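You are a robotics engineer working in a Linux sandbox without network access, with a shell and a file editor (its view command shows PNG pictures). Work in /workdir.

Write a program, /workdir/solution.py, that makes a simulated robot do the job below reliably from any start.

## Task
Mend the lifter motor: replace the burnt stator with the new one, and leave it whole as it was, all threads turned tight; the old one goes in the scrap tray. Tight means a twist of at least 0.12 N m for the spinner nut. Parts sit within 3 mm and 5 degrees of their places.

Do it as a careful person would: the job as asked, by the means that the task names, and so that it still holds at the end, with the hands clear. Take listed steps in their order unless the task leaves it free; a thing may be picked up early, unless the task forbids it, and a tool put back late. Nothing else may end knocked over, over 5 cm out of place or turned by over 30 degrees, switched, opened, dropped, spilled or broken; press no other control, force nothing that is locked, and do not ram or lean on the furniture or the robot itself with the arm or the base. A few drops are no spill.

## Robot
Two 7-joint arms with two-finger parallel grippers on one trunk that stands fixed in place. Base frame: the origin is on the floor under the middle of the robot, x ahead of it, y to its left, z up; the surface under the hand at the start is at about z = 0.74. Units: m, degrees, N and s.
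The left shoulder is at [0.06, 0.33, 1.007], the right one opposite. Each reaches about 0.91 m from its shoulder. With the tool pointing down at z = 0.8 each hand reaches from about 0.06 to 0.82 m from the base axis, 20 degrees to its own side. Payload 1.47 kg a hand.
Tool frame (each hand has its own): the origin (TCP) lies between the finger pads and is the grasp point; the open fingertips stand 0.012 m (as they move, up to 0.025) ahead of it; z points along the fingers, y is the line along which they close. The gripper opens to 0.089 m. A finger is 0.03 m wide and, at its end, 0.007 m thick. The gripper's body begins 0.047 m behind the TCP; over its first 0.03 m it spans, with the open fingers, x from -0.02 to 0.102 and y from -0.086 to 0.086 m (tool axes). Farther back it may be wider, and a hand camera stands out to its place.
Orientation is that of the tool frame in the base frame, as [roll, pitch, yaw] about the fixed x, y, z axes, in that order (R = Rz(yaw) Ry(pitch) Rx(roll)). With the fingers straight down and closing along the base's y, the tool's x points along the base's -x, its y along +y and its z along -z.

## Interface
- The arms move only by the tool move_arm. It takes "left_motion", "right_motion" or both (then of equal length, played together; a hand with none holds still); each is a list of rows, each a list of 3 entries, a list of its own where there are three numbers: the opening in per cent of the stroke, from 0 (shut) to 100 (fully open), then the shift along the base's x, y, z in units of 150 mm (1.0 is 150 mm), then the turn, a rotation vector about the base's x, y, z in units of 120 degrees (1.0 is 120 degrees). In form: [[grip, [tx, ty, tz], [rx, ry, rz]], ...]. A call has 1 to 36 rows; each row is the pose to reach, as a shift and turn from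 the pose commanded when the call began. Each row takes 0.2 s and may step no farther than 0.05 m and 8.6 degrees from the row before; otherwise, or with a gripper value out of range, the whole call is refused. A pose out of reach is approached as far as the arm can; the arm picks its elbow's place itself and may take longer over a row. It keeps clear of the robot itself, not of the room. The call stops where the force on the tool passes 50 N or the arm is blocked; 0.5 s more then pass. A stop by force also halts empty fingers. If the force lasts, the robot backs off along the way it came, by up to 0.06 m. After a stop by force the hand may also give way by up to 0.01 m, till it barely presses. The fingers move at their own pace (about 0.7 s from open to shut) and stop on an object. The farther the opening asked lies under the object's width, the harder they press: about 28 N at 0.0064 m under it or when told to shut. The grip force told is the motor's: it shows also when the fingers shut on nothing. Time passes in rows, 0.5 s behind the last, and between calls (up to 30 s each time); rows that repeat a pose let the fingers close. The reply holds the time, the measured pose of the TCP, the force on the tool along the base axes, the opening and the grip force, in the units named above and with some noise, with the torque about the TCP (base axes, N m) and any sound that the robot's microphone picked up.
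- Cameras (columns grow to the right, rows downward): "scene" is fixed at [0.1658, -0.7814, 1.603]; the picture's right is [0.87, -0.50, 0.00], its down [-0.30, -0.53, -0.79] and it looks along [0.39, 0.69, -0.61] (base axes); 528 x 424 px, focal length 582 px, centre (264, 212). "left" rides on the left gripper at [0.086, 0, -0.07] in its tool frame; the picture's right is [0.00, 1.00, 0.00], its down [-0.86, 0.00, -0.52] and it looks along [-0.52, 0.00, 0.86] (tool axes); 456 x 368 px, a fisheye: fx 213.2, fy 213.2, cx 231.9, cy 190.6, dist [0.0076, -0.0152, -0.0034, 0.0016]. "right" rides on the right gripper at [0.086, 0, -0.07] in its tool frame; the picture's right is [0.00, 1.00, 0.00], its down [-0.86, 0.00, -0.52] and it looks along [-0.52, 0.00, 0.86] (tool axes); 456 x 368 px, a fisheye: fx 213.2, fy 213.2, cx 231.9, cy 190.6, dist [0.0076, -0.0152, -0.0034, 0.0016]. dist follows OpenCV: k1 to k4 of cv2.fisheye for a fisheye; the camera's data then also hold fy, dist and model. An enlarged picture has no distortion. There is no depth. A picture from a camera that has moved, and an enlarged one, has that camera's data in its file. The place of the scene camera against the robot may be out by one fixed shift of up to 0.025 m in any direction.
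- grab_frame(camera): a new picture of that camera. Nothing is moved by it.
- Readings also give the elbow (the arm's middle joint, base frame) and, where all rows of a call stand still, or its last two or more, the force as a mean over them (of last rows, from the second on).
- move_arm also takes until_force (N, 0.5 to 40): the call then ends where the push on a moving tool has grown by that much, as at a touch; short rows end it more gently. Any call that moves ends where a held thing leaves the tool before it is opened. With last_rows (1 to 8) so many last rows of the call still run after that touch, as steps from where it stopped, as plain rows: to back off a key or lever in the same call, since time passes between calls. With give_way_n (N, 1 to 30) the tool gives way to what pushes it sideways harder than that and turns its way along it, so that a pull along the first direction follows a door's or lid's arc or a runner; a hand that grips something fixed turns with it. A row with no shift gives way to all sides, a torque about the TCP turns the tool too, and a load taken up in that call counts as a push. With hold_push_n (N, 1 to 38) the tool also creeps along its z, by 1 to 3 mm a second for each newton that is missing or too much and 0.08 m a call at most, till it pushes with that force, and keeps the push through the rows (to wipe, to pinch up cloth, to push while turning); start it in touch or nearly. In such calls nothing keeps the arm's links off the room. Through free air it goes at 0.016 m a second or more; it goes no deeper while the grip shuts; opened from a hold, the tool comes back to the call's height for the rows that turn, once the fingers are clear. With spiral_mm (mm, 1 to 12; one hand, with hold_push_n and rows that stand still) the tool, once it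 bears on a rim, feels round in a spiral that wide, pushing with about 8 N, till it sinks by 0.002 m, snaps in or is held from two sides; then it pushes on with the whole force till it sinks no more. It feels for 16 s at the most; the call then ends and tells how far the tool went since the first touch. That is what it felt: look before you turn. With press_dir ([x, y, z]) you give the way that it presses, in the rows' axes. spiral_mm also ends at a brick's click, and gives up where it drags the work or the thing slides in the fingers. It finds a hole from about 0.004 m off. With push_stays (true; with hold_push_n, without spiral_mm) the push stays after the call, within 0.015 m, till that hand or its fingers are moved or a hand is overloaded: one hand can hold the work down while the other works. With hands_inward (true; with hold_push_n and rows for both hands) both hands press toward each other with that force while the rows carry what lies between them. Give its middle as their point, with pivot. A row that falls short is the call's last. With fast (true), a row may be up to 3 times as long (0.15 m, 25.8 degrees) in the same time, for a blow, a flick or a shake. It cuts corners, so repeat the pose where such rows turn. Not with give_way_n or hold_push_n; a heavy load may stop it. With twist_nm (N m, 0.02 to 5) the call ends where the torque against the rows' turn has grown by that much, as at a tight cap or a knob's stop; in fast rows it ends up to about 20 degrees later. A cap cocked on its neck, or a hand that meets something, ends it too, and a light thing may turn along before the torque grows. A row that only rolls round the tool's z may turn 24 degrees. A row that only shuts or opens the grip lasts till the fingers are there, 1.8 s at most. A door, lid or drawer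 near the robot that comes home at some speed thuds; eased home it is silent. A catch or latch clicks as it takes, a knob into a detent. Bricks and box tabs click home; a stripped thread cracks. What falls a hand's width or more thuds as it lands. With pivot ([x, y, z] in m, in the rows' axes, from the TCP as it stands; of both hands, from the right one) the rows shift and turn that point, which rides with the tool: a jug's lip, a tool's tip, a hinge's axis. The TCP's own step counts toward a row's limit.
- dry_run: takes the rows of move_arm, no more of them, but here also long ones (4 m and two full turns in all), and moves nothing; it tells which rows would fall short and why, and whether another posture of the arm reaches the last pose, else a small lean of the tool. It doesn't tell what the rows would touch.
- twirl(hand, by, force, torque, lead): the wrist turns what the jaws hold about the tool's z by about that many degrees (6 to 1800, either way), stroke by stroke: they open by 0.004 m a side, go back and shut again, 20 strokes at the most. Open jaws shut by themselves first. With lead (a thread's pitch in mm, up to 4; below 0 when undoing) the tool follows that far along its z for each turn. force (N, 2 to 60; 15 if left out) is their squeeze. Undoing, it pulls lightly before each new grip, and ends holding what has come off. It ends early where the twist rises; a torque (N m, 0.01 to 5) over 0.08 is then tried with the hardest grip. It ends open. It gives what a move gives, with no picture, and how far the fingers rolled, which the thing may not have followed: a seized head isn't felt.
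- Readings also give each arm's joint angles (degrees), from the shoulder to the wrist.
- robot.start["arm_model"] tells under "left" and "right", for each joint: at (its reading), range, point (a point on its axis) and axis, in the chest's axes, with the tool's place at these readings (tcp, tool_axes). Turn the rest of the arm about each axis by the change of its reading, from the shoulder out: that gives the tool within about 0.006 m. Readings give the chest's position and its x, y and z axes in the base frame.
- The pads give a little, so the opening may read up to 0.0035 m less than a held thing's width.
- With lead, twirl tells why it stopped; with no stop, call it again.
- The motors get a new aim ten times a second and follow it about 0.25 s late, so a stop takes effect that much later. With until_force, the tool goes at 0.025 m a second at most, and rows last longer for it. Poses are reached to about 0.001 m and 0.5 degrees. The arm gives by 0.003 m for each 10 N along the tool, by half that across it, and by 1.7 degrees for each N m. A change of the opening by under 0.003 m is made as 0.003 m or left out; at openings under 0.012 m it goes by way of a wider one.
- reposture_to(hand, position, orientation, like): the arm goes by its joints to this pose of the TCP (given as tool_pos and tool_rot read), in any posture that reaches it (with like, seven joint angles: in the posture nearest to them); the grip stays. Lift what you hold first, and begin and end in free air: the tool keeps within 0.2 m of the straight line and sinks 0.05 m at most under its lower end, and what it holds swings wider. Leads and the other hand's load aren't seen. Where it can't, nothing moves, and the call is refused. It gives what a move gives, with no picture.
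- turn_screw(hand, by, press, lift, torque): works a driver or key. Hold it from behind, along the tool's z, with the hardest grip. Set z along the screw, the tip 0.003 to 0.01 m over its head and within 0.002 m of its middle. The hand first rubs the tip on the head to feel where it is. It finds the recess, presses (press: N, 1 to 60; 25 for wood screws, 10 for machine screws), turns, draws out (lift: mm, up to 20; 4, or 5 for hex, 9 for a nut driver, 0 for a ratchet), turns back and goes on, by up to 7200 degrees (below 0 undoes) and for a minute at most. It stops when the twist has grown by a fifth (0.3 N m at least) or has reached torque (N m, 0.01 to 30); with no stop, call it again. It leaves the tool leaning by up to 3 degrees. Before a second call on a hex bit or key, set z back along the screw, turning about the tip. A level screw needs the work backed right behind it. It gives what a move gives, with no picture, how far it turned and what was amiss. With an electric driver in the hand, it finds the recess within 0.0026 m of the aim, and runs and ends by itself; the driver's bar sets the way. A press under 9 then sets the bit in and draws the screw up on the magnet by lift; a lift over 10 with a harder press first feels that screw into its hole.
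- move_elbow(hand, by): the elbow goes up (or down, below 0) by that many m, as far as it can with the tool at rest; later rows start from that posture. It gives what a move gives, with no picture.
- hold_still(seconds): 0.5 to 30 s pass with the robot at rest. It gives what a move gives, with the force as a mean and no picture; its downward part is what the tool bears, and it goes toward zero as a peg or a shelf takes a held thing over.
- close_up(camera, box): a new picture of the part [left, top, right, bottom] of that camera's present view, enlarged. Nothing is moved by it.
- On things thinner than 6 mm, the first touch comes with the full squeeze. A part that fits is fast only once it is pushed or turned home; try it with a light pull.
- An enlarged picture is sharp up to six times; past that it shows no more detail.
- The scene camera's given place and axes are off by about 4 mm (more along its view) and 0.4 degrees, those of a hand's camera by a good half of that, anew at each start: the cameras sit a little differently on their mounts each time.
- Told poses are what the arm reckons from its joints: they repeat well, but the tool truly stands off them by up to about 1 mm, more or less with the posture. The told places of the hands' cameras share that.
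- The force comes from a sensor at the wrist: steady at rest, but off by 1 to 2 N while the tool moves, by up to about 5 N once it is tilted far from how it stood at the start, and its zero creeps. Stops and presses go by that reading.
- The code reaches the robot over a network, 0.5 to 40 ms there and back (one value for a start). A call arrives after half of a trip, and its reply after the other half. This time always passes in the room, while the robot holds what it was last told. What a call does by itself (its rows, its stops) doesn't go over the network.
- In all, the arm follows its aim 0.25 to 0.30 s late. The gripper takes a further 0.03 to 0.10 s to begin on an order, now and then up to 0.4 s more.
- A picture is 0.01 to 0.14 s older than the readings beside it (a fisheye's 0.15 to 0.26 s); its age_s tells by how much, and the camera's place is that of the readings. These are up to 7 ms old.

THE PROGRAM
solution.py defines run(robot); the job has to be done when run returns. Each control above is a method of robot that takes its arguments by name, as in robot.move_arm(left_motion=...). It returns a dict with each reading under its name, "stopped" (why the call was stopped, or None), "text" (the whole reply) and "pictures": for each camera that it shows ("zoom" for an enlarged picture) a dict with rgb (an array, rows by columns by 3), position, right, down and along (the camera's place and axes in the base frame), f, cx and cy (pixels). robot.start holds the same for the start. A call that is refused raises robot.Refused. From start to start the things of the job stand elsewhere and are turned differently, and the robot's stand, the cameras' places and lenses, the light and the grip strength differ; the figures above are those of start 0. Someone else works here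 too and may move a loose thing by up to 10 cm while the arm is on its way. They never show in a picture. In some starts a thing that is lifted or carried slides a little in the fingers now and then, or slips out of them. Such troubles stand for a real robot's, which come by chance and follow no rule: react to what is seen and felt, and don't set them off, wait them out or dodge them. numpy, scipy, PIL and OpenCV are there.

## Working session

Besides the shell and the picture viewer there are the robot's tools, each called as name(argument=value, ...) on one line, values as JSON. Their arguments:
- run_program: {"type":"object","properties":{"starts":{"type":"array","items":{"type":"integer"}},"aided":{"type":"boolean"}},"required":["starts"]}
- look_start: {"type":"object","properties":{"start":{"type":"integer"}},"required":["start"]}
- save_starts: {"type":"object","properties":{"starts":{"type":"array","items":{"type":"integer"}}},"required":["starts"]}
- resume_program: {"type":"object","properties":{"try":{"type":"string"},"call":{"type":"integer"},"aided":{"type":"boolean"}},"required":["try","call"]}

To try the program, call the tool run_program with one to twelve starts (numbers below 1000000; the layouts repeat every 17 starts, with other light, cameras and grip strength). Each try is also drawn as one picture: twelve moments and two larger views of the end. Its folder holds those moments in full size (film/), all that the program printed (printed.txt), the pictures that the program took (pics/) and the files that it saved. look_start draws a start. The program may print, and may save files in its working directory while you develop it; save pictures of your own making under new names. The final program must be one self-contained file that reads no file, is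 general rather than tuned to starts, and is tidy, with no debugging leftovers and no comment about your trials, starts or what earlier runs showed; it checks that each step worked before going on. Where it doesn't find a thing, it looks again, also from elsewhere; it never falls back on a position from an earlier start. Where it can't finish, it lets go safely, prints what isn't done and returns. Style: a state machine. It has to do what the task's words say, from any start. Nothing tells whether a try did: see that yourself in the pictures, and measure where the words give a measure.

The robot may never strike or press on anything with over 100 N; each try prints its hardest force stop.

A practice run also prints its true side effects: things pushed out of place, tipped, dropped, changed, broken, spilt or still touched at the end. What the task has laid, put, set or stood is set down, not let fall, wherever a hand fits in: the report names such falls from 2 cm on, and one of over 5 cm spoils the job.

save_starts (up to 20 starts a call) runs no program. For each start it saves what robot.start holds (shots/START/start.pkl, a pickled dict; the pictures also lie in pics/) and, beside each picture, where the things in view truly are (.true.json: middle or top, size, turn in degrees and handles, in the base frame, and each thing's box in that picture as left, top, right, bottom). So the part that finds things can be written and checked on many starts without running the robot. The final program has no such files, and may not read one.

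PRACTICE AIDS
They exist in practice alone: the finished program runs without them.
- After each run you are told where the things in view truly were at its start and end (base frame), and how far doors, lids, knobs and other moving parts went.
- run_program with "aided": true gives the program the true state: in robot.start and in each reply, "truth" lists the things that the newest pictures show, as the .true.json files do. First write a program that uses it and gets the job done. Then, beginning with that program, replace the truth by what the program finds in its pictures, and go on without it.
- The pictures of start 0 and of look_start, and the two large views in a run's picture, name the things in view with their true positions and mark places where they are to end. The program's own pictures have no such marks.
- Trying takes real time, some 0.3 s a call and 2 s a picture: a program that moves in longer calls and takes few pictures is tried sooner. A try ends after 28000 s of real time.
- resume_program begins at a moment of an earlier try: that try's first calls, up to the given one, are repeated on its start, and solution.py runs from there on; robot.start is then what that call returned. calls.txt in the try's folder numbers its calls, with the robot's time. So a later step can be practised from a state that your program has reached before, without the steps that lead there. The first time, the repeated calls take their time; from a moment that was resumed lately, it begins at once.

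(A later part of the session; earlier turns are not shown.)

```bash
cd /workdir; sed -n 176,240p runs/029_start119/log.txt | grep -v "move<travel" | cut -c1-200; ls runs/029_start119/pics | sed -n 1,5p; ls runs/029_start119/pics | wc -l
```

```text
  148 move<reach<take R 4 [0.6421, 0.03, 0.8436] [179.8, 0.0, 30.0] J7 -9.8 E1.14 F [0.13, -0.05, -0.2] g 0.0447   
  149 feel<reach<take R 19 [0.6413, 0.0298, 0.8049] [179.7, 0.0, 30.0] J7 -11.1 E1.12 F [0.26, 0.05, -0.05] g 0.0447 {'until_force': 4}  
  150 grip<grasp<take R 4 [0.6413, 0.0299, 0.8051] [179.8, 0.0, 29.8] J7 -10.8 E1.12 F [0.14, 0.04, 0.06] g 0.0348   
  151 feel<lift<lift R 6 [0.6412, 0.0295, 0.8131] [179.8, 0.0, 29.8] J7 -10.7 E1.13 F [0.18, -0.01, -0.43] g 0.0348 {'until_force': 8}  
  152 move<lift<lift R 7 [0.6414, 0.0298, 0.8434] [179.8, 0.0, 29.8] J7 -10.0 E1.14 F [0.33, -0.24, -0.42] g 0.0348   
  DROP 153 burnt stator at [ 0.649  -0.0251  0.8432]
  154 grip<drop<travel R 4 [0.649, -0.0251, 0.8431] [179.8, 0.0, 29.8] J7 -15.6 E1.16 F [0.25, 0.07, -0.21] g 0.0387   
  155 grip<drop<travel R 4 [0.649, -0.0251, 0.8431] [179.8, 0.0, 29.8] J7 -15.6 E1.16 F [0.25, 0.08, -0.16] g 0.0   
PRINT Setback while trying to lay the burnt stator in the scrap tray: the burnt stator slipped out of the fingers.
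 state 155 REVIEW burnt stator t 418.3
  160 SEAT burnt stator False not 0.15 rise 1.4 yaw -0.2 true [0.754, 0.768]
  165 FIT <genexpr> burnt stator 0.87 [ 0.6489 -0.0256  0.754 ] tilt 0.4 yaw 180.0 moved [-1.5 -1.2  0.3] err [-0.1 -0.7 -0. ] true tilt 0 yaw -89.0
  165 FIT <genexpr> burnt stator 0.84 [ 0.6488 -0.025   0.7537] tilt 3.4 yaw -179.9 moved [-1.6 -2.7 -0.3] err [-0.1 -0.4 -0.3] true tilt 0 yaw -89.0
  165 FIT <genexpr> burnt stator 0.71 [ 0.6508 -0.0293  0.7552] tilt 17.9 yaw -179.1 moved [ 0.4 -8.9  0.2] err [ 0.8 -2.4  0.9] true tilt 0 yaw -89.0
  165 FIT <genexpr> burnt stator 0.40 [ 0.6655 -0.0262  0.7602] tilt 90.2 yaw 177.3 moved [15.1 -8.7 -0.6] err [ 9.6 -2.1 -0.9] true tilt 0 yaw -89.0
  168 FIT <genexpr> burnt stator 0.04 [0.5338 0.331  0.7404] tilt 1.0 yaw 177.0 moved [16.7 -1.7  0.7] err [-115.2  356.1  -13.6] true tilt 0 yaw -89.0
  168 FIT <genexpr> burnt stator 0.03 [0.5319 0.328  0.74  ] tilt 18.8 yaw 177.0 moved [14.9 -6.8 -0.1] err [-115.6  351.3  -14.4] true tilt 0 yaw -89.0
  168 FIT <genexpr> burnt stator 0.07 [0.5257 0.3305 0.7379] tilt 38.4 yaw 175.0 moved [ 8.7 -6.3 -3.1] err [-119.1  356.4  -17.6] true tilt 0 yaw -89.0
  168 FIT <genexpr> burnt stator 0.12 [0.5275 0.3421 0.7467] tilt 90.0 yaw 177.1 moved [10.4  2.4  0. ] err [-121.5  360.1  -14.3] true tilt 0 yaw -89.0
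  171 FIT <genexpr> burnt stator 0.06 [ 0.3567 -0.0324  0.7371] tilt 4.5 yaw 63.5 moved [24.   4.7 -2.6] err [-292.4   -6.9  -16.9] true tilt 0 yaw -89.0
  171 FIT <genexpr> burnt stator 0.05 [ 0.3604 -0.0361  0.7371] tilt 21.5 yaw 63.4 moved [27.7 -1.1 -2.9] err [-290.8   -9.7  -17.3] true tilt 0 yaw -89.0
  171 FIT <genexpr> burnt stator 0.05 [ 0.3496 -0.0314  0.7413] tilt 35.0 yaw 63.2 moved [16.9  1.7  0.2] err [-295.5   -7.1  -14. ] true tilt 0 yaw -89.0
  171 FIT <genexpr> burnt stator 0.13 [ 0.3487 -0.0306  0.7469] tilt 94.6 yaw 61.8 moved [15.9 -0.4  0.2] err [-300.5  -12.6  -14.7] true tilt 0 yaw -89.0
  173 FIT <genexpr> burnt stator 0.03 [ 0.4259 -0.02    0.7418] tilt 1.0 yaw 72.5 moved [22.5  0.7  2.1] err [-223.1    4.9  -12.2] true tilt 0 yaw -89.0
  173 FIT <genexpr> burnt stator 0.04 [ 0.4284 -0.0191  0.7398] tilt 18.6 yaw 72.2 moved [24.9 -0.6 -0.2] err [-222.8    5.8  -14.5] true tilt 0 yaw -89.0
  173 FIT <genexpr> burnt stator 0.05 [ 0.429  -0.0178  0.7412] tilt 36.8 yaw 73.1 moved [25.6 -1.3  0.1] err [-222.5    3.8  -14.2] true tilt 0 yaw -89.0
  173 FIT <genexpr> burnt stator 0.37 [ 0.4223 -0.0084  0.7467] tilt 92.6 yaw 62.5 moved [18.8  5.3 -0.1] err [-233.7   16.5  -14.7] true tilt 0 yaw -89.0
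  177 FIT <genexpr> burnt stator 0.05 [ 0.3556 -0.0234  0.7393] tilt 3.3 yaw 132.5 moved [13.1 -5.6 -0.4] err [-293.4    1.2  -14.7] true tilt 0 yaw -89.0
  177 FIT <genexpr> burnt stator 0.06 [ 0.3557 -0.0233  0.7413] tilt 16.4 yaw 132.5 moved [13.2 -7.7  1.3] err [-293.4   -0.3  -12.9] true tilt 0 yaw -89.0
  177 FIT <genexpr> burnt stator 0.07 [ 0.3519 -0.028   0.7391] tilt 42.1 yaw 132.8 moved [  9.4 -14.3  -1.9] err [-293.1   -0.6  -16.7] true tilt 0 yaw -89.0
  177 FIT <genexpr> burnt stator 0.07 [ 0.354  -0.0173  0.7467] tilt 86.6 yaw 128.6 moved [11.5 -6.4 -0. ] err [-302.     7.   -13.9] true tilt 0 yaw -89.0
  179 FIT <genexpr> burnt stator 0.03 [ 0.4913 -0.3277  0.7373] tilt 2.6 yaw 121.5 moved [-13.9  18.3  -2.5] err [-157.8 -303.   -16.8] true tilt 0 yaw -89.0
  179 FIT <genexpr> burnt stator 0.06 [ 0.4874 -0.3249  0.7399] tilt 21.6 yaw 121.6 moved [-17.7  18.9  -0.1] err [-159.8 -301.8  -14.5] true tilt 0 yaw -89.0
  179 FIT <genexpr> burnt stator 0.05 [ 0.489  -0.3313  0.7414] tilt 40.0 yaw 124.1 moved [-16.1  10.6   0.4] err [-159.4 -301.9  -14.2] true tilt 0 yaw -89.0
  179 FIT <genexpr> burnt stator 0.06 [ 0.4897 -0.3362  0.7467] tilt 91.7 yaw 123.4 moved [-15.4   2.8  -0.1] err [-153.1 -314.5  -14.5] true tilt 0 yaw -89.0
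  181 FIT <genexpr> burnt stator 0.03 [ 0.4252 -0.0432  0.7391] tilt 1.4 yaw 96.7 moved [15.7  2.1 -0.6] err [-223.6  -18.2  -14.9] true tilt 0 yaw -89.0
  181 FIT <genexpr> burnt stator 0.05 [ 0.4226 -0.0385  0.737 ] tilt 20.8 yaw 96.7 moved [13.1  4.7 -3.1] err [-224.9  -15.4  -17.5] true tilt 0 yaw -89.0
  181 FIT <genexpr> burnt stator 0.04 [ 0.4186 -0.0371  0.74  ] tilt 38.6 yaw 97.7 moved [ 9.2  4.1 -1. ] err [-227.3  -15.2  -15.5] true tilt 0 yaw -89.0
  181 FIT <genexpr> burnt stator 0.38 [ 0.4223 -0.0417  0.7467] tilt 89.7 yaw 86.4 moved [12.8 -3.3  0. ] err [-233.7  -16.6  -14.2] true tilt 0 yaw -89.0
  182 FIT <genexpr> burnt stator 0.03 [ 0.335  -0.0812  0.7407] tilt 2.5 yaw 164.8 moved [-27.2   3.    1. ] err [-314.1  -56.5  -13.3] true tilt 0 yaw -89.0
  182 FIT <genexpr> burnt stator 0.05 [ 0.3496 -0.078   0.7424] tilt 18.2 yaw 164.6 moved [-12.5   4.    2.4] err [-300.   -50.9  -11.9] true tilt 0 yaw -89.0
  182 FIT <genexpr> burnt stator 0.05 [ 0.3463 -0.0803  0.7404] tilt 36.4 yaw 164.5 moved [-15.9  -0.2  -0.7] err [-299.1  -53.3  -15. ] true tilt 0 yaw -89.0
  182 FIT <genexpr> burnt stator 0.19 [ 0.3829 -0.0936  0.7443] tilt 91.2 yaw 163.6 moved [ 20.7 -16.5  -2.4] err [-266.   -61.6  -16.8] true tilt 0 yaw -89.0
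  187 FIT <genexpr> burnt stator 0.04 [0.3754 0.0617 0.7371] tilt 3.4 yaw 146.3 moved [19.   7.5 -2.6] err [-273.3   87.   -16.9] true tilt 0 yaw -89.0
  187 FIT <genexpr> burnt stator 0.07 [0.3759 0.0648 0.7394] tilt 17.2 yaw 146.3 moved [19.6  8.4 -0.7] err [-275.1   89.4  -14.9] true tilt 0 yaw -89.0
  187 FIT <genexpr> burnt stator 0.07 [0.379  0.0647 0.7407] tilt 37.8 yaw 145.7 moved [22.6  6.4 -0.4] err [-274.3   89.2  -14.8] true tilt 0 yaw -89.0
000_left.json
000_left.png
000_right.json
000_right.png
000_scene.json
1156
```

```bash
cd /workdir; sed -n 150,215p runs/029_start111/log.txt | grep -v "move<travel" | cut -c1-200; cat dev/mont.py
```

```text
  131 move<reach<take L 4 [0.6393, 0.0799, 0.8441] [-180.0, 0.3, -15.7] J7 -2.5 E1.20 F [-0.19, -0.13, -0.35] g 0.0449   
  132 feel<reach<take L 19 [0.6396, 0.0795, 0.8048] [-180.0, 0.4, -15.7] J7 -3.1 E1.18 F [-0.34, -0.06, -0.21] g 0.0449 {'until_force': 4}  
  133 grip<grasp<take L 4 [0.6396, 0.0795, 0.8049] [180.0, 0.3, -15.7] J7 -3.1 E1.18 F [-0.36, 0.03, -0.17] g 0.0335   
  134 feel<lift<lift L 6 [0.6393, 0.0799, 0.8128] [180.0, 0.3, -15.7] J7 -2.9 E1.19 F [-0.37, -0.06, -0.83] g 0.0335 {'until_force': 8}  
  135 move<lift<lift L 7 [0.6396, 0.0797, 0.8435] [180.0, 0.3, -15.7] J7 -2.2 E1.20 F [-0.47, -0.16, -0.82] g 0.0335   
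  DROP 135 burnt stator at [0.6396 0.0797 0.8435]
  136 grip<drop<lift L 4 [0.6396, 0.0797, 0.8434] [180.0, 0.3, -15.7] J7 -2.2 E1.20 F [-0.39, -0.23, -0.51] g 0.0387   
  137 grip<drop<lift L 4 [0.6396, 0.0797, 0.8434] [180.0, 0.3, -15.7] J7 -2.2 E1.20 F [-0.38, -0.24, -0.42] g 0.0   
PRINT Setback while trying to lay the burnt stator in the scrap tray: the burnt stator slipped out of the fingers.
 state 137 REVIEW burnt stator t 383.6
  141 SEAT burnt stator True mounted 0.73 rise -0.4 yaw -0.5 true [0.778, 0.792]
  FOUND burnt stator [0.6395 0.0798 0.7775] tilt 0 0.89*/0.91 0.89*/0.92 was None err [-0.5 -0.2 -0.5] tt 0
STATE 141 SCRAP burnt stator t 388.0
  PLAN burnt stator (20.5, 'left', 'head', -16, 'lean', 0, 'off', 0, 'turn', 105.0)
  143 FIT measure_motor burnt stator 0.67 [0.6395 0.0794 0.7774] tilt 0.3 yaw -0.6 moved [-0.  -0.3 -0.1] err [-0.5 -0.6 -0.6] true tilt 0 yaw -93.0
  144 move<reach<take L 4 [0.6391, 0.0796, 0.8442] [180.0, 0.2, -18.6] J7 -6.6 E1.20 F [-0.36, -0.23, -0.34] g 0.0449   
  145 feel<reach<take L 19 [0.6394, 0.0791, 0.8049] [180.0, 0.2, -18.6] J7 -7.2 E1.18 F [-0.33, -0.18, -0.13] g 0.0449 {'until_force': 4}  
  146 grip<grasp<take L 4 [0.6395, 0.0792, 0.805] [180.0, 0.2, -18.6] J7 -7.2 E1.18 F [-0.22, -0.08, -0.07] g 0.0335   
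  147 feel<lift<lift L 6 [0.6394, 0.0794, 0.812] [180.0, 0.2, -18.6] J7 -7.1 E1.19 F [-0.23, -0.16, -0.78] g 0.0335 {'until_force': 8}  
  148 move<lift<lift L 7 [0.6392, 0.0796, 0.8434] [180.0, 0.2, -18.6] J7 -6.3 E1.20 F [-0.3, -0.28, -0.91] g 0.0335   
PRINT Setback while trying to lay the burnt stator in the scrap tray: the left arm stopped in row 7 (left hand): the held thing left the tool; the commanded pose is now the measured one.
  150 move<recover<_EXPERIMENT L 4 [0.7004, 0.143, 0.8435] [179.9, 0.1, -68.1] J7 -58.9 E1.17 F [-0.41, -0.16, -0.28] g 0.0   
 state 150 REVIEW burnt stator t 404.6
  154 SEAT burnt stator False not 0.16 rise 1.0 yaw -3.6 true [0.751, 0.789]
  158 FIT <genexpr> burnt stator 0.01 [0.4812 0.3664 0.7393] tilt 2.0 yaw 3.0 moved [-15.1  -7.4  -0.1] err [-175.1  245.4  -23.7] true tilt 140 yaw -20.0
  158 FIT <genexpr> burnt stator 0.01 [0.4791 0.3681 0.7396] tilt 18.0 yaw 3.0 moved [-17.2  -7.9  -0.1] err [-174.8  246.7  -23.7] true tilt 140 yaw -20.0
  158 FIT <genexpr> burnt stator 0.02 [0.4747 0.3604 0.7392] tilt 42.1 yaw 3.3 moved [-21.5 -17.5  -1.6] err [-177.2  241.8  -25.7] true tilt 140 yaw -20.0
  158 FIT <genexpr> burnt stator 0.03 [0.5215 0.3655 0.7463] tilt 91.0 yaw 3.3 moved [ 25.2 -15.3  -0. ] err [-141.4  243.3  -23.8] true tilt 140 yaw -20.0
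  160 FIT <genexpr> burnt stator 0.04 [0.4248 0.0074 0.7371] tilt 1.5 yaw 77.5 moved [13.9 -4.1 -2.2] err [-231.1 -113.8  -25.9] true tilt 140 yaw -20.0
  160 FIT <genexpr> burnt stator 0.05 [0.4246 0.0144 0.7383] tilt 19.3 yaw 77.9 moved [13.7  0.8 -1.4] err [-231.1 -108.9  -25.1] true tilt 140 yaw -20.0
  160 FIT <genexpr> burnt stator 0.05 [0.4302 0.0148 0.7404] tilt 38.7 yaw 77.8 moved [19.3 -0.7 -0.3] err [-230.1 -107.1  -24.2] true tilt 140 yaw -20.0
  160 FIT <genexpr> burnt stator 0.33 [0.4081 0.0365 0.7462] tilt 88.2 yaw 87.0 moved [-2.7 18.  -0.2] err [-240.9  -84.6  -23.6] true tilt 140 yaw -20.0
  162 FIT <genexpr> burnt stator 0.19 [0.5303 0.2706 0.7536] tilt 3.1 yaw 52.4 moved [ -5.8 -18.1   0.2] err [-125.3  149.6   -9.4] true tilt 140 yaw -20.0
  162 FIT <genexpr> burnt stator 0.20 [0.5331 0.2689 0.7517] tilt 18.5 yaw 51.8 moved [ -3.  -21.9  -2. ] err [-125.1  148.   -11.6] true tilt 140 yaw -20.0
  162 FIT <genexpr> burnt stator 0.19 [0.5349 0.2689 0.7538] tilt 42.1 yaw 50.1 moved [ -1.2 -23.8  -0.9] err [-125.8  148.   -11. ] true tilt 140 yaw -20.0
  162 FIT <genexpr> burnt stator 0.52 [0.5321 0.2742 0.7604] tilt 90.8 yaw 52.4 moved [ -4.  -21.5  -0. ] err [-123.8  160.2   -9.7] true tilt 140 yaw -20.0
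  164 FIT <genexpr> burnt stator 0.20 [0.6568 0.1438 0.7509] tilt 1.1 yaw 93.2 moved [  6.2 -20.8  -2.5] err [  0.7  22.9 -12.1] true tilt 140 yaw -20.0
  164 FIT <genexpr> burnt stator 0.18 [0.6603 0.1448 0.7526] tilt 20.8 yaw 93.3 moved [  9.7 -22.   -1.1] err [  1.9  23.3 -10.8] true tilt 140 yaw -20.0
  164 FIT <genexpr> burnt stator 0.21 [0.6618 0.1474 0.7552] tilt 36.8 yaw 92.0 moved [ 11.2 -21.3   0.5] err [ 1.6 26.1 -9.2] true tilt 140 yaw -20.0
  164 FIT <genexpr> burnt stator 0.37 [0.6396 0.1844 0.7598] tilt 87.2 yaw 100.7 moved [-11.   12.7  -0.5] err [-9.4 63.1 -9.8] true tilt 140 yaw -20.0
  170 FIT <genexpr> burnt stator 0.04 [0.3542 0.0127 0.7395] tilt 1.2 yaw 47.1 moved [14.9 11.1  0.2] err [-301.8 -108.1  -23.5] true tilt 140 yaw -20.0
  170 FIT <genexpr> burnt stator 0.05 [0.3513 0.0167 0.737 ] tilt 24.5 yaw 48.1 moved [12.1 13.  -2.7] err [-302.3 -106.   -26.6] true tilt 140 yaw -20.0
  170 FIT <genexpr> burnt stator 0.04 [0.3488 0.0159 0.74  ] tilt 39.8 yaw 48.1 moved [ 9.6 10.3 -0.7] err [-302.7 -105.5  -24.6] true tilt 140 yaw -20.0
  170 FIT <genexpr> burnt stator 0.04 [0.3382 0.031  0.7465] tilt 90.7 yaw 48.7 moved [-1.1 22.5  0.1] err [-315.2  -96.5  -23.6] true tilt 140 yaw -20.0
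  173 FIT <genexpr> burnt stator 0.03 [ 0.4249 -0.0178  0.7387] tilt 4.0 yaw 101.4 moved [14.   3.4 -0.7] err [-231.5 -139.1  -24.3] true tilt 140 yaw -20.0
  173 FIT <genexpr> burnt stator 0.05 [ 0.4287 -0.016   0.7387] tilt 21.0 yaw 101.0 moved [17.7  3.  -1. ] err [-229.8 -137.2  -24.8] true tilt 140 yaw -20.0
  173 FIT <genexpr> burnt stator 0.05 [ 0.4125 -0.0314  0.7396] tilt 38.2 yaw 102.0 moved [  1.6 -14.3  -1.1] err [-247.4 -150.4  -24.9] true tilt 140 yaw -20.0
  173 FIT <genexpr> burnt stator 0.32 [ 0.4086 -0.0415  0.7475] tilt 89.0 yaw 91.8 moved [ -2.3 -27.3   1.1] err [-240.4 -162.4  -22.4] true tilt 140 yaw -20.0
import sys,cv2,numpy as np
def mont(files,out,cols=3,cell=(528,456),label=True):
    ims=[]
    for f in files:
        im=cv2.imread(f) if isinstance(f,str) else f
        s=min(cell[0]/im.shape[1],cell[1]/im.shape[0])
        if abs(s-1)>1e-3: im=cv2.resize(im,None,fx=s,fy=s,interpolation=cv2.INTER_CUBIC if s>1 else cv2.INTER_AREA)
        c=np.zeros((cell[1],cell[0],3),np.uint8); im=im[:cell[1],:cell[0]]; c[:im.shape[0],:im.shape[1]]=im
        if label and isinstance(f,str): cv2.putText(c,f.replace('runs/','').replace('pics/','')[-34:],(3,12),0,0.42,(0,255,255),1)
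        ims.append(c)
    while len(ims)%cols: ims.append(np.zeros_like(ims[0]))
    cv2.imwrite(out,np.vstack([np.hstack(ims[i:i+cols]) for i in range(0,len(ims),cols)]))
if __name__=='__main__':
    cols=int(sys.argv[1]); w=int(sys.argv[2]); h=int(sys.argv[3])
    mont(sys.argv[4:],'/workdir/m.png',cols,(w,h))
```

```bash
cd /workdir; ls runs/029_start119/pics | grep -E "^(16[0-9])"; ls runs/029_start119 | grep -E "fit_16"; ls runs/029_start111/pics | grep -E "^(15[0-9]|16[0-4]).*png"
```

```text
161_zoom.json
161_zoom.png
168_zoom.json
168_zoom.png
fit_165.jpg
fit_168.jpg
150_zoom.png
152_zoom.png
162_zoom.png
164_zoom.png
```

```bash
cd /workdir; cat dev/dbg.py; cat dev/off.py; python dev/mont.py 3 450 450 runs/029_start119/fit_165.jpg runs/029_start111/fit_164.jpg runs/029_start111/pics/152_zoom.png
```

```text
# ---- DEV ONLY
import pickle as _pk, base64 as _b64, sys as _sys, traceback as _tb, builtins as _bi
np.set_printoptions(precision=4,suppress=True,linewidth=200)
_log=open('log.txt','w'); _N=[0]; _T={}; _FITS=[]; _SNAP={}
def log(*a): _log.write(' '.join(map(str,a))+'\n'); _log.flush()
def print(*a): log('PRINT',*a); _bi.print(*a)
_PARTS={p.name:p for p in OLD_BUILD+[NEW,TRAY]}
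_TN={'spinner nut':'spinner nut','washer':'propeller washer','propeller':'lifter propeller','bell':'motor bell','burnt stator':'burnt stator','new stator':'new stator','scrap tray':'scrap tray'}
_ON={id(p.outline):p.name for p in _PARTS.values()}; _ON[id(POST_OUTLINE)]='post'; _ON[id(BOARD_OUTLINE)]='board'
_call=Rig.call
def _c(self,control,**kw):
    _N[0]+=1
    try: rep=_call(self,control,**kw)
    except Trouble as e: log(_N[0],'REFUSED',e); raise
    t=rep.get('truth')
    for o in (t['things'] if isinstance(t,dict) else t or []):
        if 'centre' in o: _T[o['name']]=o
    if control=='close_up': _c.pic=rep['pictures']['zoom']; return rep
    h=kw.get('hand') or ('left' if 'left_motion' in kw else 'right')
    if h+'_tool_pos' in rep:
        extra=[l[:150] for l in rep['text'].split('\n') if not l.startswith(('left','right','chest','time','stopped'))]
        f=_sys._getframe(1); names=[]
        while f and len(names)<3:
            if f.f_code.co_name not in('<module>','play','<genexpr>','_h','run'): names.append(f.f_code.co_name)
            f=f.f_back
        log(' ',_N[0],'<'.join(names),h[0].upper(),len(kw.get(h+'_motion',[])),rep[h+'_tool_pos'],rep[h+'_tool_rot'],'J7',rep[h+'_joint angles'][6],'E%.2f'%rep[h+'_elbow'][2],'F',rep.get(h+'_mean force',rep[h+'_wrist_force']),'g',rep[h+'_finger_gap'],{k:v for k,v in kw.items() if 'motion' not in k and k!='hand'} or '',('STOP '+rep['stopped'][:(60 if 'as much as was asked' in rep['stopped'] else 300)]) if rep['stopped'] else '',extra or '')
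    return rep
Rig.call=_c
_R=[]; _L=['']
_refine=refine
def refine(*a,**k): f=_refine(*a,**k); _R.append(f); return f
_likeliest=likeliest
def likeliest(fits,m): f=_likeliest(fits,m); _L[0]=(_L[0]+' ')*(m>0.1)+'/'.join('%.2f%s'%(g.support,'*'*(g is f)) for g in fits); return f
def _err(part,p):
    o=_T.get(_TN[part.name]); return 'err %s tt %s'%(np.round((p.raised(part.height/2).pos-o['centre'])/MM,1),o['tilt']) if o else ''
_match=match
def match(outline,view,guesses,*a,**k):
    fit=_match(outline,view,guesses,*a,**k); nm=_ON.get(id(outline),'finger'); p=fit.pose; s=''
    if nm in _PARTS and _TN[nm] in _T:
        o=_T[_TN[nm]]; s='err %s true tilt %s yaw %s'%(np.round((p.raised(_PARTS[nm].height/2).pos-o['centre'])/MM,1),o['tilt'],o['yaw'])
    log(' ',_N[0],'FIT',_sys._getframe(1).f_code.co_name,nm,'%.2f'%fit.support,p.pos,'tilt %.1f yaw %.1f'%(p.tilt,p.yaw),'moved',np.round((p.pos-guesses[0].pos)/MM,1),s)
    im=np.clip(view.rgb[:,:,::-1],0,255).astype(np.uint8).copy()
    for u,w in view.project(outline.trace(p,view)[0]):
        if abs(u)<2000 and abs(w)<2000: cv2.circle(im,(int(round(u)),int(round(w))),1,(0,255,0),-1)
    cv2.putText(im,'%d %s %.2f'%(_N[0],nm,fit.support),(3,18),0,0.65,(0,255,255),2)
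    if not _FITS or _FITS[-1]['n']!=_N[0] or fit.support>_FITS[-1]['sup']: cv2.imwrite('fit_%03d.jpg'%_N[0],im); _FITS[:]=[f for f in _FITS if f['n']!=_N[0]]; _FITS.append(dict(sup=fit.support,pic=dict(_c.pic,rgb=cv2.imencode('.png',np.asarray(_c.pic['rgb']))[1]),guess=(guesses[0].pos,guesses[0].rot),n=_N[0],name=nm,eye=view.eye,tool=(view.tool.pos,view.tool.rot),pose=(p.pos,p.rot),truth=dict(_T),by=_sys._getframe(1).f_code.co_name))
    return fit
def _dump(j):
    b=j.bench; P=lambda p:(p.pos,p.rot)
    return dict(motor=b.motor and P(b.motor),mounted=[p.name for p in b.mounted],loose={p.name:P(v) for p,v in b.loose.items()},yaws={p.name:v for p,v in b.yaws.items()},done=[s.name for s in j.done],
        arms=[dict(posture=a.posture,mount=P(a.mount),told=a.told_mounts,balance=a.balance,opening=a.opening,aim=P(a.aim),lens={k:(v if k!='rgb' else np.zeros(v.shape[:2]+(0,))) for k,v in a.lens.items()}) for a in j.arms],
        start={k:j.rig.robot.start[k] for k in('arm_model','chest position','chest axes')},n=_N[0],slack=b.slackness,py=j.propeller_yaw,heard=j.rig.heard)
def run(robot):
    S=_pk.loads(_b64.b64decode(_RESUME)) if _RESUME else None
    if S:
        robot.start.update(S['start']); robot.start['pictures']={s:a['lens'] for s,a in zip(('left','right'),S['arms'])}; _N[0]=S['n']
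    j=Job(robot)
    if S:
        b=j.bench; b.motor=Pose(*S['motor']); b.mounted=[_PARTS[n] for n in S['mounted']]; b.loose={_PARTS[n]:Pose(*v) for n,v in S['loose'].items()}
        b.yaws={_PARTS[n]:v for n,v in S['yaws'].items()}; b.slackness=S['slack']; j.done={State[n] for n in S['done']}; j.propeller_yaw=S.get('py',90.0); j.rig.heard=S.get('heard','')
        for a,d in zip(j.arms,S['arms']): a.posture=d.get('posture',[93.6,-26.3,-68.6,117.8,-25.5,74.0,0.0]); a.mount=Pose(*d['mount']); a.told_mounts=d['told']; a.opening=d['opening']; a.balance=d.get('balance',a.balance); a.aim=Pose(*d['aim'])
    def wrapped(state,fn):
        def _h(part):
            _SNAP[_N[0]]=_dump(j); log('STATE' if state is not State.REVIEW else ' state',_N[0],state.name,part.name,'t',j.rig.readings['time'])
            return fn(part)
        return _h
    _ms=j.measure_seat
    def ms(arm,part):
        _R.clear(); r=_ms(arm,part); f=max(_R,key=lambda f:f.support)
        log(' ',_N[0],'SEAT',part.name,r,'mounted' if part in j.bench.mounted else 'not','%.2f rise %.1f yaw %.1f'%(f.support,(f.pose.pos[2]-j.bench.motor.pos[2]-part.seat)/MM,j.bench.yaws[part]),'true',_T.get(_TN[part.name],{}).get('foot_top_z')); return r
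    j.measure_seat=ms
    _iv=j.inverted
    def iv(arm,part,pose):
        _R.clear(); r=_iv(arm,part,pose)
        if _R: log(' ',_N[0],'BEVEL',part.name,'%.2f'%_R[-1].support,'true tilt',_T.get(_TN[part.name],{}).get('tilt'))
        return r
    j.inverted=iv
    _rg=Bench.righting
    def rg(self,part,arms):
        p=_rg(self,part,arms); t=p and self.loose[part]@p.grip; log('  RIGHTING',part.name,p and (round(p.cost),p.arm.side,'head',round(heading_of(t.rot)),'lean',round(angle_between(t.axis,-UP)*np.sign(t.rot[2,0])),'to tilt',round(p.stance.tilt))); return p
    Bench.righting=rg
    _mh=j.measure_hold
    def mh():
        a=j.hold.pose; r=_mh(); b=j.hold.pose; log('  HOLD',j.hold.part.name,r,_L[0],'shift',np.round((b.pos-a.pos)/MM,1),'turn %.1f'%angle_between(a.axis,b.axis),_err(j.hold.part,j.hold.arm.pose@b)); return r
    j.measure_hold=mh
    _fd=j.find
    def fd(part):
        a=j.bench.loose.get(part); _fd(part); b=j.bench.pose(part); log('  FOUND',part.name,b.pos,'tilt %.0f'%b.tilt,_L[0],'was',a and np.round((a.pos-b.pos)/MM),_err(part,b))
    j.find=fd
    _plan=Bench.plan
    def plan(self,part,*a,**k):
        p=_plan(self,part,*a,**k); log('  PLAN',part.name,p and (float(round(p.cost,1)),p.arm.side,'head',round(heading_of((self.pose(part)@p.grip).rot)),'lean',round(angle_between(p.grip.axis,-UP)),'off',round(p.grip.inverse().pos[0]*1000),'turn',float(p.turn))); return p
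    Bench.plan=plan
    j.handlers[State.SEARCH]=j.find; j.handlers={s:wrapped(s,f) for s,f in j.handlers.items()}
    try: _EXPERIMENT(j) if _EXPERIMENT else j.run()
    except BaseException: print(_tb.format_exc()[-1500:])
    log('END',_N[0],j.rig.readings['time'])
    _pk.dump((_SNAP,_FITS),open('dbg.pkl','wb'))
_RESUME=None; _EXPERIMENT=None
import glob,pickle,json,cv2,numpy as np
exec(''.join(open(f).read() for f in sorted(glob.glob('/workdir/sol/?_*.py'))))
np.set_printoptions(precision=4,suppress=True,linewidth=200)
def load(run):
    """fits of a run dir, each with its view"""
    d=run if '/' in run else glob.glob('/workdir/runs/%s*'%run)[0]
    snap,fits=pickle.load(open(d+'/dbg.pkl','rb'))
    if fits and 'pic' not in fits[0]:
        calls=[int(l.split()[0]) for l in open(d+'/calls.txt') if 'close_up' in l]
        pics=dict(zip(calls,sorted(glob.glob(d+'/pics/*zoom.png'))))
    for f in fits:
        if 'pic' in f: p=dict(f['pic']); p['rgb']=cv2.imdecode(p['rgb'],1)
        else:
            p=json.load(open(pics[f['n']][:-3]+'json')); p['rgb']=cv2.imread(pics[f['n']])[:,:,::-1]
        f['view']=View(p,f['eye'],Pose(*f['tool'])); f['P']=Pose(*f['pose']); f['run']=d.split('/')[-1]
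    return fits
def draw(view,outline,pose,txt=''):
    im=np.clip(view.rgb[:,:,::-1],0,255).astype(np.uint8).copy()
    for u,w in view.project(outline.trace(pose,view)[0]):
        if abs(u)<2000 and abs(w)<2000: cv2.circle(im,(int(round(u)),int(round(w))),1,(0,255,0),-1)
    cv2.putText(im,txt,(3,18),0,0.6,(0,255,255),2); return im
import sys; sys.path.insert(0,'/workdir/dev'); from mont import mont
def pic(run,n):
    d=glob.glob('/workdir/runs/%s'%run)[0]
    calls=[int(l.split()[0]) for l in open(d+'/calls.txt') if 'close_up' in l]
    f=dict(zip(calls,sorted(glob.glob(d+'/pics/*zoom.png'))))[min(c for c in calls if c>=n)]
    p=json.load(open(f[:-3]+'json')); p['rgb']=cv2.imread(f)[:,:,::-1]
    return View(p,np.array(p['position']),None)
```

View /workdir/m.png

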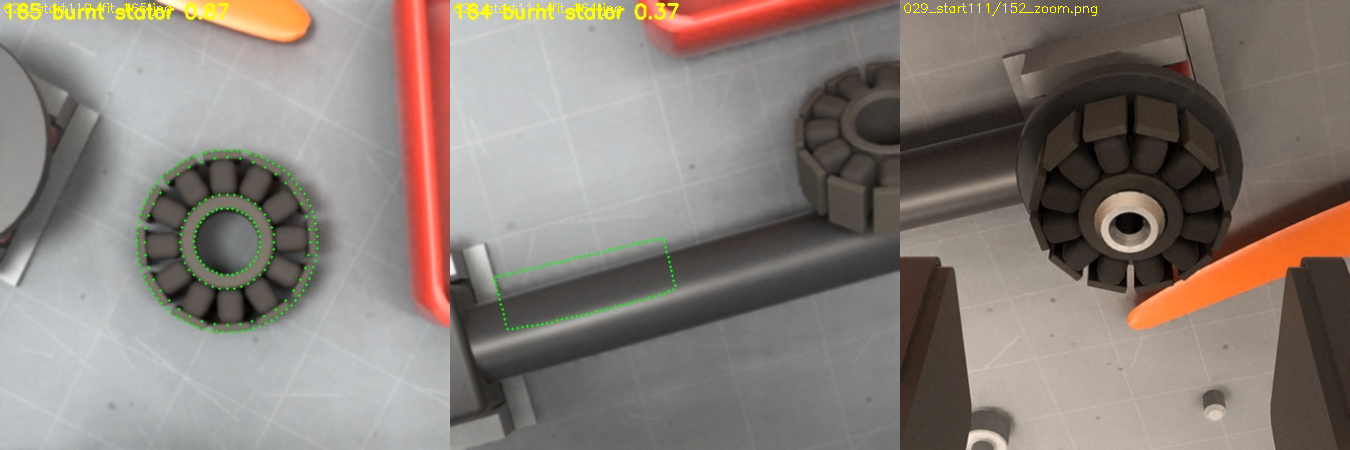

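```bash
cd /workdir; n=$(grep -n "DROP.*nut" runs/029_start116/log.txt | cut -d: -f1); sed -n "$n,+45p" runs/029_start116/log.txt | grep -v "move<travel" | cut -c1-200; echo; n=$(grep -n "nut is no longer" runs/029_start117/log.txt | head -1| cut -d: -f1); sed -n "$((n-8)),+45p" runs/029_start117/log.txt | grep -v "move<travel" | cut -c1-200
```

```text
  DROP 330 spinner nut at [0.65   0.1283 0.8695]
  331 grip<drop<travel L 4 [0.65, 0.1283, 0.8695] [-179.9, 0.2, -14.7] J7 -4.5 E1.21 F [0.26, 0.26, -0.53] g 0.0236   ['heard: thud']
  332 grip<drop<travel L 4 [0.65, 0.1283, 0.8695] [-179.9, 0.2, -14.7] J7 -4.5 E1.21 F [0.28, 0.26, -0.52] g 0.0   
PRINT Setback while trying to fit the spinner nut: the spinner nut slipped out of the fingers.
 state 332 REVIEW spinner nut t 701.9
  336 SEAT spinner nut False not 0.17 rise -2.7 yaw 105.0 true [0.754, 0.779]
  340 FIT <genexpr> spinner nut 1.00 [0.6507 0.1279 0.7544] tilt 0.2 yaw 135.0 moved [-1.3 -0.7  1.2] err [ 0.7 -1.1  0.9] true tilt 0 yaw -142.0
  340 FIT <genexpr> spinner nut 1.00 [0.6514 0.1284 0.7543] tilt 4.2 yaw 134.8 moved [-0.6 -4.1  0.5] err [ 0.6 -1.1  0.8] true tilt 0 yaw -142.0
  340 FIT <genexpr> spinner nut 0.81 [0.6524 0.1232 0.7573] tilt 24.4 yaw 135.1 moved [  0.4 -12.7   1.7] err [ 0.6 -0.9  2.7] true tilt 0 yaw -142.0
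  340 FIT <genexpr> spinner nut 0.52 [0.6478 0.1369 0.7637] tilt 91.6 yaw 133.8 moved [-4.2 -4.2 -2. ] err [ 1.8 -3.9 -2.6] true tilt 0 yaw -142.0
  FOUND spinner nut [0.6508 0.1279 0.7533] tilt 0 1.00*/1.00*/1.00/1.00 was None err [ 0.8 -1.1 -0.2] tt 0
STATE 340 FIT spinner nut t 710.5
  PLAN spinner nut (20.2, 'left', 'head', 0, 'lean', 0, 'off', 0, 'turn', 15.0)
  342 FIT <genexpr> spinner nut 0.79 [0.6504 0.1286 0.7535] tilt 1.0 yaw 135.0 moved [-0.4  0.6  0.3] err [ 0.6 -0.5  0. ] true tilt 0 yaw -142.0
  343 move<reach<take L 4 [0.6509, 0.1281, 0.8696] [179.9, 0.1, -0.2] J7 7.8 E1.21 F [0.33, 0.28, -0.71] g 0.0296   
  344 feel<lower<reach L 18 [0.6507, 0.1285, 0.8112] [179.9, 0.1, -0.2] J7 6.7 E1.19 F [0.39, 0.26, -0.7] g 0.0296 {'until_force': 6}  
  345 FIT <genexpr> spinner nut 0.29 [0.6491 0.1285 0.7532] tilt 2.3 yaw 135.0 moved [-1.4 -0.  -0. ] err [-0.4 -0.5 -0.3] true tilt 0 yaw -142.0
PRINT Setback while trying to fit the spinner nut: the spinner nut is no longer where it was.
  346 move<recover<_EXPERIMENT L 5 [0.6506, 0.1287, 0.8692] [179.9, 0.1, -0.2] J7 7.5 E1.21 F [-0.04, 0.4, -0.49] g 0.0296   
 state 346 REVIEW spinner nut t 720.5
  350 SEAT spinner nut False not 0.17 rise -2.3 yaw 105.0 true [0.754, 0.779]
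  354 FIT <genexpr> spinner nut 1.00 [0.6514 0.1278 0.7548] tilt 1.2 yaw 90.0 moved [-0.5 -0.5  1.5] err [ 1.2 -1.1  1.3] true tilt 0 yaw -142.0
  354 FIT <genexpr> spinner nut 1.00 [0.6522 0.1279 0.7551] tilt 5.4 yaw 89.9 moved [ 0.4 -4.2  1.2] err [ 1.1 -1.1  1.5] true tilt 0 yaw -142.0
  354 FIT <genexpr> spinner nut 0.83 [0.6526 0.1237 0.7567] tilt 21.6 yaw 89.9 moved [  0.7 -11.9   1.1] err [ 1.1 -1.   2.3] true tilt 0 yaw -142.0
  354 FIT <genexpr> spinner nut 0.58 [0.6544 0.1189 0.7642] tilt 89.4 yaw 89.5 moved [  2.5 -21.9  -1.5] err [ 0.2  1.7 -1.7] true tilt 0 yaw -142.0
  FOUND spinner nut [0.6512 0.1278 0.7533] tilt 0 1.00*/1.00*/1.00/1.00 was None err [ 1.2 -1.2 -0.2] tt 0
STATE 354 FIT spinner nut t 729.2
  PLAN spinner nut (60.9, 'left', 'head', 0, 'lean', 0, 'off', 0, 'turn', -30.0)
  356 FIT <genexpr> spinner nut 0.76 [0.6506 0.1286 0.754 ] tilt 0.9 yaw 90.0 moved [-0.6  0.7  0.7] err [ 0.8 -0.5  0.5] true tilt 0 yaw -142.0
  357 move<reach<take L 4 [0.6503, 0.1283, 0.869] [-179.9, 0.2, -0.1] J7 5.8 E1.20 F [0.34, 0.24, -0.82] g 0.0292   
  358 feel<lower<reach L 18 [0.6506, 0.1284, 0.8109] [-179.9, 0.2, -0.1] J7 3.7 E1.18 F [0.43, 0.29, -0.56] g 0.0292 {'until_force': 6}  
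  359 FIT <genexpr> spinner nut 0.29 [0.6491 0.1285 0.7534] tilt 2.4 yaw 90.0 moved [-1.4 -0.   0.1] err [-0.4 -0.7 -0.1] true tilt 0 yaw -142.0
PRINT Setback while trying to fit the spinner nut: the spinner nut is no longer where it was.
  360 move<recover<_EXPERIMENT L 5 [0.6503, 0.1287, 0.8693] [-179.9, 0.2, -0.1] J7 5.5 E1.20 F [0.28, 0.31, -0.23] g 0.0292   
 state 360 REVIEW spinner nut t 739.2

STATE 398 FIT spinner nut t 794.8
  PLAN spinner nut None
  PLAN spinner nut (52.1, 'left', 'head', -15, 'lean', 0, 'off', 9, 'turn', 0.0)
  400 FIT <genexpr> spinner nut 0.77 [0.6095 0.1232 0.7552] tilt 0.5 yaw 135.0 moved [ 1.1 -0.1  1.9] err [0.6 0.2 1.7] true tilt 0 yaw -52.0
  401 move<reach<take L 4 [0.6007, 0.1254, 0.8713] [179.8, 0.1, -15.2] J7 -17.0 E1.21 F [-0.21, -0.1, -0.6] g 0.03   
  402 feel<lower<reach L 18 [0.6009, 0.1258, 0.8129] [179.8, 0.1, -15.2] J7 -19.3 E1.20 F [0.06, -0.2, -0.57] g 0.03 {'until_force': 6}  
  403 FIT <genexpr> spinner nut 0.37 [0.6095 0.1233 0.7553] tilt 2.4 yaw 135.0 moved [-0.1  0.1  0.1] err [1.  0.1 1.8] true tilt 0 yaw -52.0
PRINT Setback while trying to fit the spinner nut: the spinner nut is no longer where it was.
  404 move<recover<_EXPERIMENT L 5 [0.601, 0.1255, 0.8707] [179.8, 0.1, -15.2] J7 -17.1 E1.21 F [-0.36, -0.01, -0.27] g 0.03   
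 state 404 REVIEW spinner nut t 804.9
  408 SEAT spinner nut False not 0.32 rise -1.5 yaw 0.0 true [0.754, 0.779]
  412 FIT <genexpr> spinner nut 1.00 [0.6099 0.1228 0.7559] tilt 0.5 yaw -180.0 moved [-0.5 -1.   0.7] err [ 1.  -0.1  2.4] true tilt 0 yaw -52.0
  412 FIT <genexpr> spinner nut 1.00 [0.611  0.1222 0.7558] tilt 6.0 yaw 179.9 moved [ 0.5 -5.3 -0. ] err [ 0.8 -0.1  2.2] true tilt 0 yaw -52.0
  412 FIT <genexpr> spinner nut 0.87 [0.6126 0.1199 0.7579] tilt 20.2 yaw 178.1 moved [  2.2 -11.2   0.3] err [0.7 0.1 3.7] true tilt 0 yaw -52.0
  412 FIT <genexpr> spinner nut 0.47 [0.604  0.1307 0.7658] tilt 92.3 yaw 177.7 moved [-6.5 -5.5 -1.9] err [ 2.6 -2.2 -0.7] true tilt 0 yaw -52.0
  FOUND spinner nut [0.61   0.1228 0.7553] tilt 0 1.00*/1.00*/1.00/1.00 was None err [ 1.  -0.2  1.8] tt 0
STATE 412 FIT spinner nut t 814.0
  PLAN spinner nut None
  PLAN spinner nut (88.5, 'left', 'head', -15, 'lean', 0, 'off', 9, 'turn', 0.0)
  414 FIT <genexpr> spinner nut 0.76 [0.6097 0.1233 0.755 ] tilt 0.4 yaw 180.0 moved [-0.3  0.5 -0.3] err [0.7 0.4 1.5] true tilt 0 yaw -52.0
  415 move<reach<take L 4 [0.6017, 0.125, 0.8713] [179.9, 0.1, -15.0] J7 -15.1 E1.22 F [-0.16, -0.06, -0.45] g 0.0297   
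  416 feel<lower<reach L 18 [0.6007, 0.1262, 0.8132] [179.9, 0.1, -15.0] J7 -17.4 E1.20 F [-0.28, 0.02, -0.57] g 0.0297 {'until_force': 6}  
  417 FIT <genexpr> spinner nut 0.17 [0.6216 0.1319 0.7515] tilt 3.7 yaw 180.0 moved [11.9  8.5 -3.7] err [13.   8.2 -2. ] true tilt 0 yaw -52.0
PRINT Setback while trying to fit the spinner nut: the spinner nut is no longer where it was.
  418 move<recover<_EXPERIMENT L 5 [0.6009, 0.1259, 0.8716] [179.9, 0.1, -15.0] J7 -15.2 E1.22 F [-0.46, 0.08, -0.51] g 0.0297   
 state 418 REVIEW spinner nut t 824.2
  422 SEAT spinner nut False not 0.15 rise -2.6 yaw 0.0 true [0.754, 0.779]
  426 FIT <genexpr> spinner nut 1.00 [0.6097 0.1228 0.755 ] tilt 0.8 yaw -180.0 moved [-1.6 -1.1 -0.2] err [ 0.8 -0.   1.5] true tilt 0 yaw -52.0
  426 FIT <genexpr> spinner nut 0.92 [0.6106 0.1203 0.7565] tilt 14.4 yaw 179.9 moved [-0.7 -7.5  0.7] err [0.6 0.3 2.6] true tilt 0 yaw -52.0
  426 FIT <genexpr> spinner nut 0.78 [0.6136 0.1207 0.7573] tilt 22.4 yaw -180.0 moved [  2.3 -10.6  -0.3] err [0.5 0.1 2.8] true tilt 0 yaw -52.0
  426 FIT <genexpr> spinner nut 0.49 [0.6094 0.1328 0.7649] tilt 93.1 yaw -177.2 moved [-1.9 -3.6 -2.9] err [ 1.  -2.6 -1.8] true tilt 0 yaw -52.0
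  FOUND spinner nut [0.6097 0.1229 0.7552] tilt 0 1.00*/1.00*/1.00/1.00 was None err [ 0.7 -0.1  1.7] tt 0
STATE 426 FIT spinner nut t 833.3
  PLAN spinner nut None
  PLAN spinner nut (75.0, 'right', 'head', 165, 'lean', 0, 'off', -9, 'turn', 0.0)
```

```bash
cd /workdir; n=$(grep -n "DROP.*nut" runs/029_start113/log.txt | cut -d: -f1); sed -n "$((n-6)),+42p" runs/029_start113/log.txt | grep -v "move<travel" | cut -c1-260
```

```text
  50 SEAT spinner nut True mounted 0.93 rise 5.6 yaw -0.0 true [0.825, 0.85]
  51 feel<reach<unscrew L 19 [0.6393, 0.1807, 0.8522] [180.0, -0.2, -14.8] J7 0.3 E1.23 F [0.06, -0.08, -0.01] g 0.0297 {'until_force': 4}  
  52 twirl<unscrew<_EXPERIMENT L 0 [0.6404, 0.1803, 0.8591] [179.8, 0.1, 164.8] J7 167.9 E1.22 F [0.0, -0.2, -0.3] g 0.0197 {'by': -900, 'force': 30, 'lead': -1.0} STOP it has come off its thread and is still held ['fingers rolled: -360.0', 'strokes: 3']
  53 grip<grasp<unscrew L 4 [0.6404, 0.1804, 0.8589] [179.8, 0.1, 164.8] J7 167.9 E1.22 F [0.04, -0.13, -0.31] g 0.0197   
  54 feel<lift<lift L 6 [0.6403, 0.1802, 0.8666] [179.8, 0.1, 164.8] J7 168.1 E1.23 F [-0.09, -0.28, -0.41] g 0.0197 {'until_force': 8}  
  55 move<lift<lift L 7 [0.6405, 0.1803, 0.8924] [179.8, 0.1, 164.8] J7 168.8 E1.23 F [0.07, -0.12, -0.4] g 0.0197   
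  DROP 55 spinner nut at [0.6405 0.1803 0.8924]
  56 grip<drop<lift L 4 [0.6405, 0.1803, 0.8924] [179.8, 0.1, 164.8] J7 168.8 E1.23 F [0.05, -0.18, -0.34] g 0.0235   
  57 grip<drop<lift L 4 [0.6405, 0.1803, 0.8924] [179.8, 0.1, 164.8] J7 168.8 E1.23 F [0.05, -0.18, -0.32] g 0.0   
PRINT Setback while trying to unscrew the spinner nut: the spinner nut slipped out of the fingers.
 state 57 REVIEW washer t 223.2
  62 SEAT spinner nut True mounted 0.89 rise 6.7 yaw -0.0 true [0.825, 0.85]
  FOUND spinner nut [0.6396 0.1805 0.826 ] tilt 0 0.40/0.40/0.37/0.72* was None err [-0.4  0.5  0.5] tt 0
STATE 62 UNSCREW spinner nut t 232.9
  PLAN spinner nut (0.0, 'left', 'head', -15, 'lean', 0, 'off', 0, 'turn', 0.0)
  65 FIT measure_motor bell 0.40 [0.6396 0.1805 0.7809] tilt 0.1 yaw -0.2 moved [ 0.  -0.1  0.1] err [-0.4  0.5 -0.1] true tilt 0 yaw -90.0
  66 SEAT spinner nut True mounted 0.94 rise 6.3 yaw -0.0 true [0.825, 0.85]
  67 feel<reach<unscrew L 20 [0.6393, 0.1806, 0.8539] [-180.0, 0.1, -14.9] J7 -11.5 E1.22 F [0.02, -0.22, -0.29] g 0.0297 {'until_force': 4}  
  68 twirl<unscrew<_EXPERIMENT L 0 [0.6391, 0.182, 0.8574] [-179.7, 0.9, 163.4] J7 162.9 E1.22 F [0.12, -0.32, -0.16] g 0.03 {'by': -900, 'force': 30, 'lead': -1.0}  ['fingers rolled: -900.0', 'strokes: 7']
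  69 grip<grasp<unscrew L 4 [0.6391, 0.1817, 0.8575] [-179.6, 0.9, 163.4] J7 162.9 E1.22 F [0.02, -0.93, -0.02] g 0.02   
  70 feel<lift<lift L 6 [0.6396, 0.1812, 0.8643] [-179.6, 0.8, 163.4] J7 163.1 E1.22 F [-0.14, -0.27, -2.0] g 0.02 {'until_force': 8}  
  71 feel<snagged<lift L 24 [0.6401, 0.181, 0.8576] [-179.6, 0.9, 163.4] J7 163.0 E1.22 F [0.0, -0.6, 0.2] g 0.02 {'until_force': 4} STOP stopped in row 9 (left hand): the force on the tool changed  
PRINT Setback while trying to unscrew the spinner nut: the motor came up with the spinner nut.
  72 grip<recover<_EXPERIMENT L 4 [0.6401, 0.181, 0.8576] [-179.6, 0.9, 163.4] J7 163.0 E1.22 F [0.15, -0.4, 0.08] g 0.03   
  73 move<recover<_EXPERIMENT L 4 [0.6392, 0.1818, 0.8697] [-179.6, 0.9, 163.5] J7 163.3 E1.23 F [0.08, -0.27, 0.11] g 0.03   
 state 73 REVIEW washer t 322.2
  78 SEAT spinner nut True mounted 0.86 rise 5.7 yaw -0.0 true [0.825, 0.85]
  FOUND spinner nut [0.6396 0.1805 0.825 ] tilt 0 0.40/0.40/0.37/0.72* was None err [-0.4  0.5 -0.5] tt 0
STATE 78 UNSCREW spinner nut t 331.9
  PLAN spinner nut (1.6, 'left', 'head', -15, 'lean', 0, 'off', 0, 'turn', 0.0)
  81 FIT measure_motor bell 0.41 [0.6399 0.1805 0.7802] tilt 0.2 yaw 0.2 moved [ 0.2  0.  -0.7] err [-0.2  0.5 -0.8] true tilt 0 yaw -90.0
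  82 SEAT spinner nut True mounted 0.94 rise 6.7 yaw -0.0 true [0.825, 0.85]
  83 feel<reach<unscrew L 19 [0.6395, 0.18, 0.8533] [-179.6, 0.0, -14.7] J7 -14.3 E1.22 F [0.13, -0.23, -0.08] g 0.0292 {'until_force': 4}  
```

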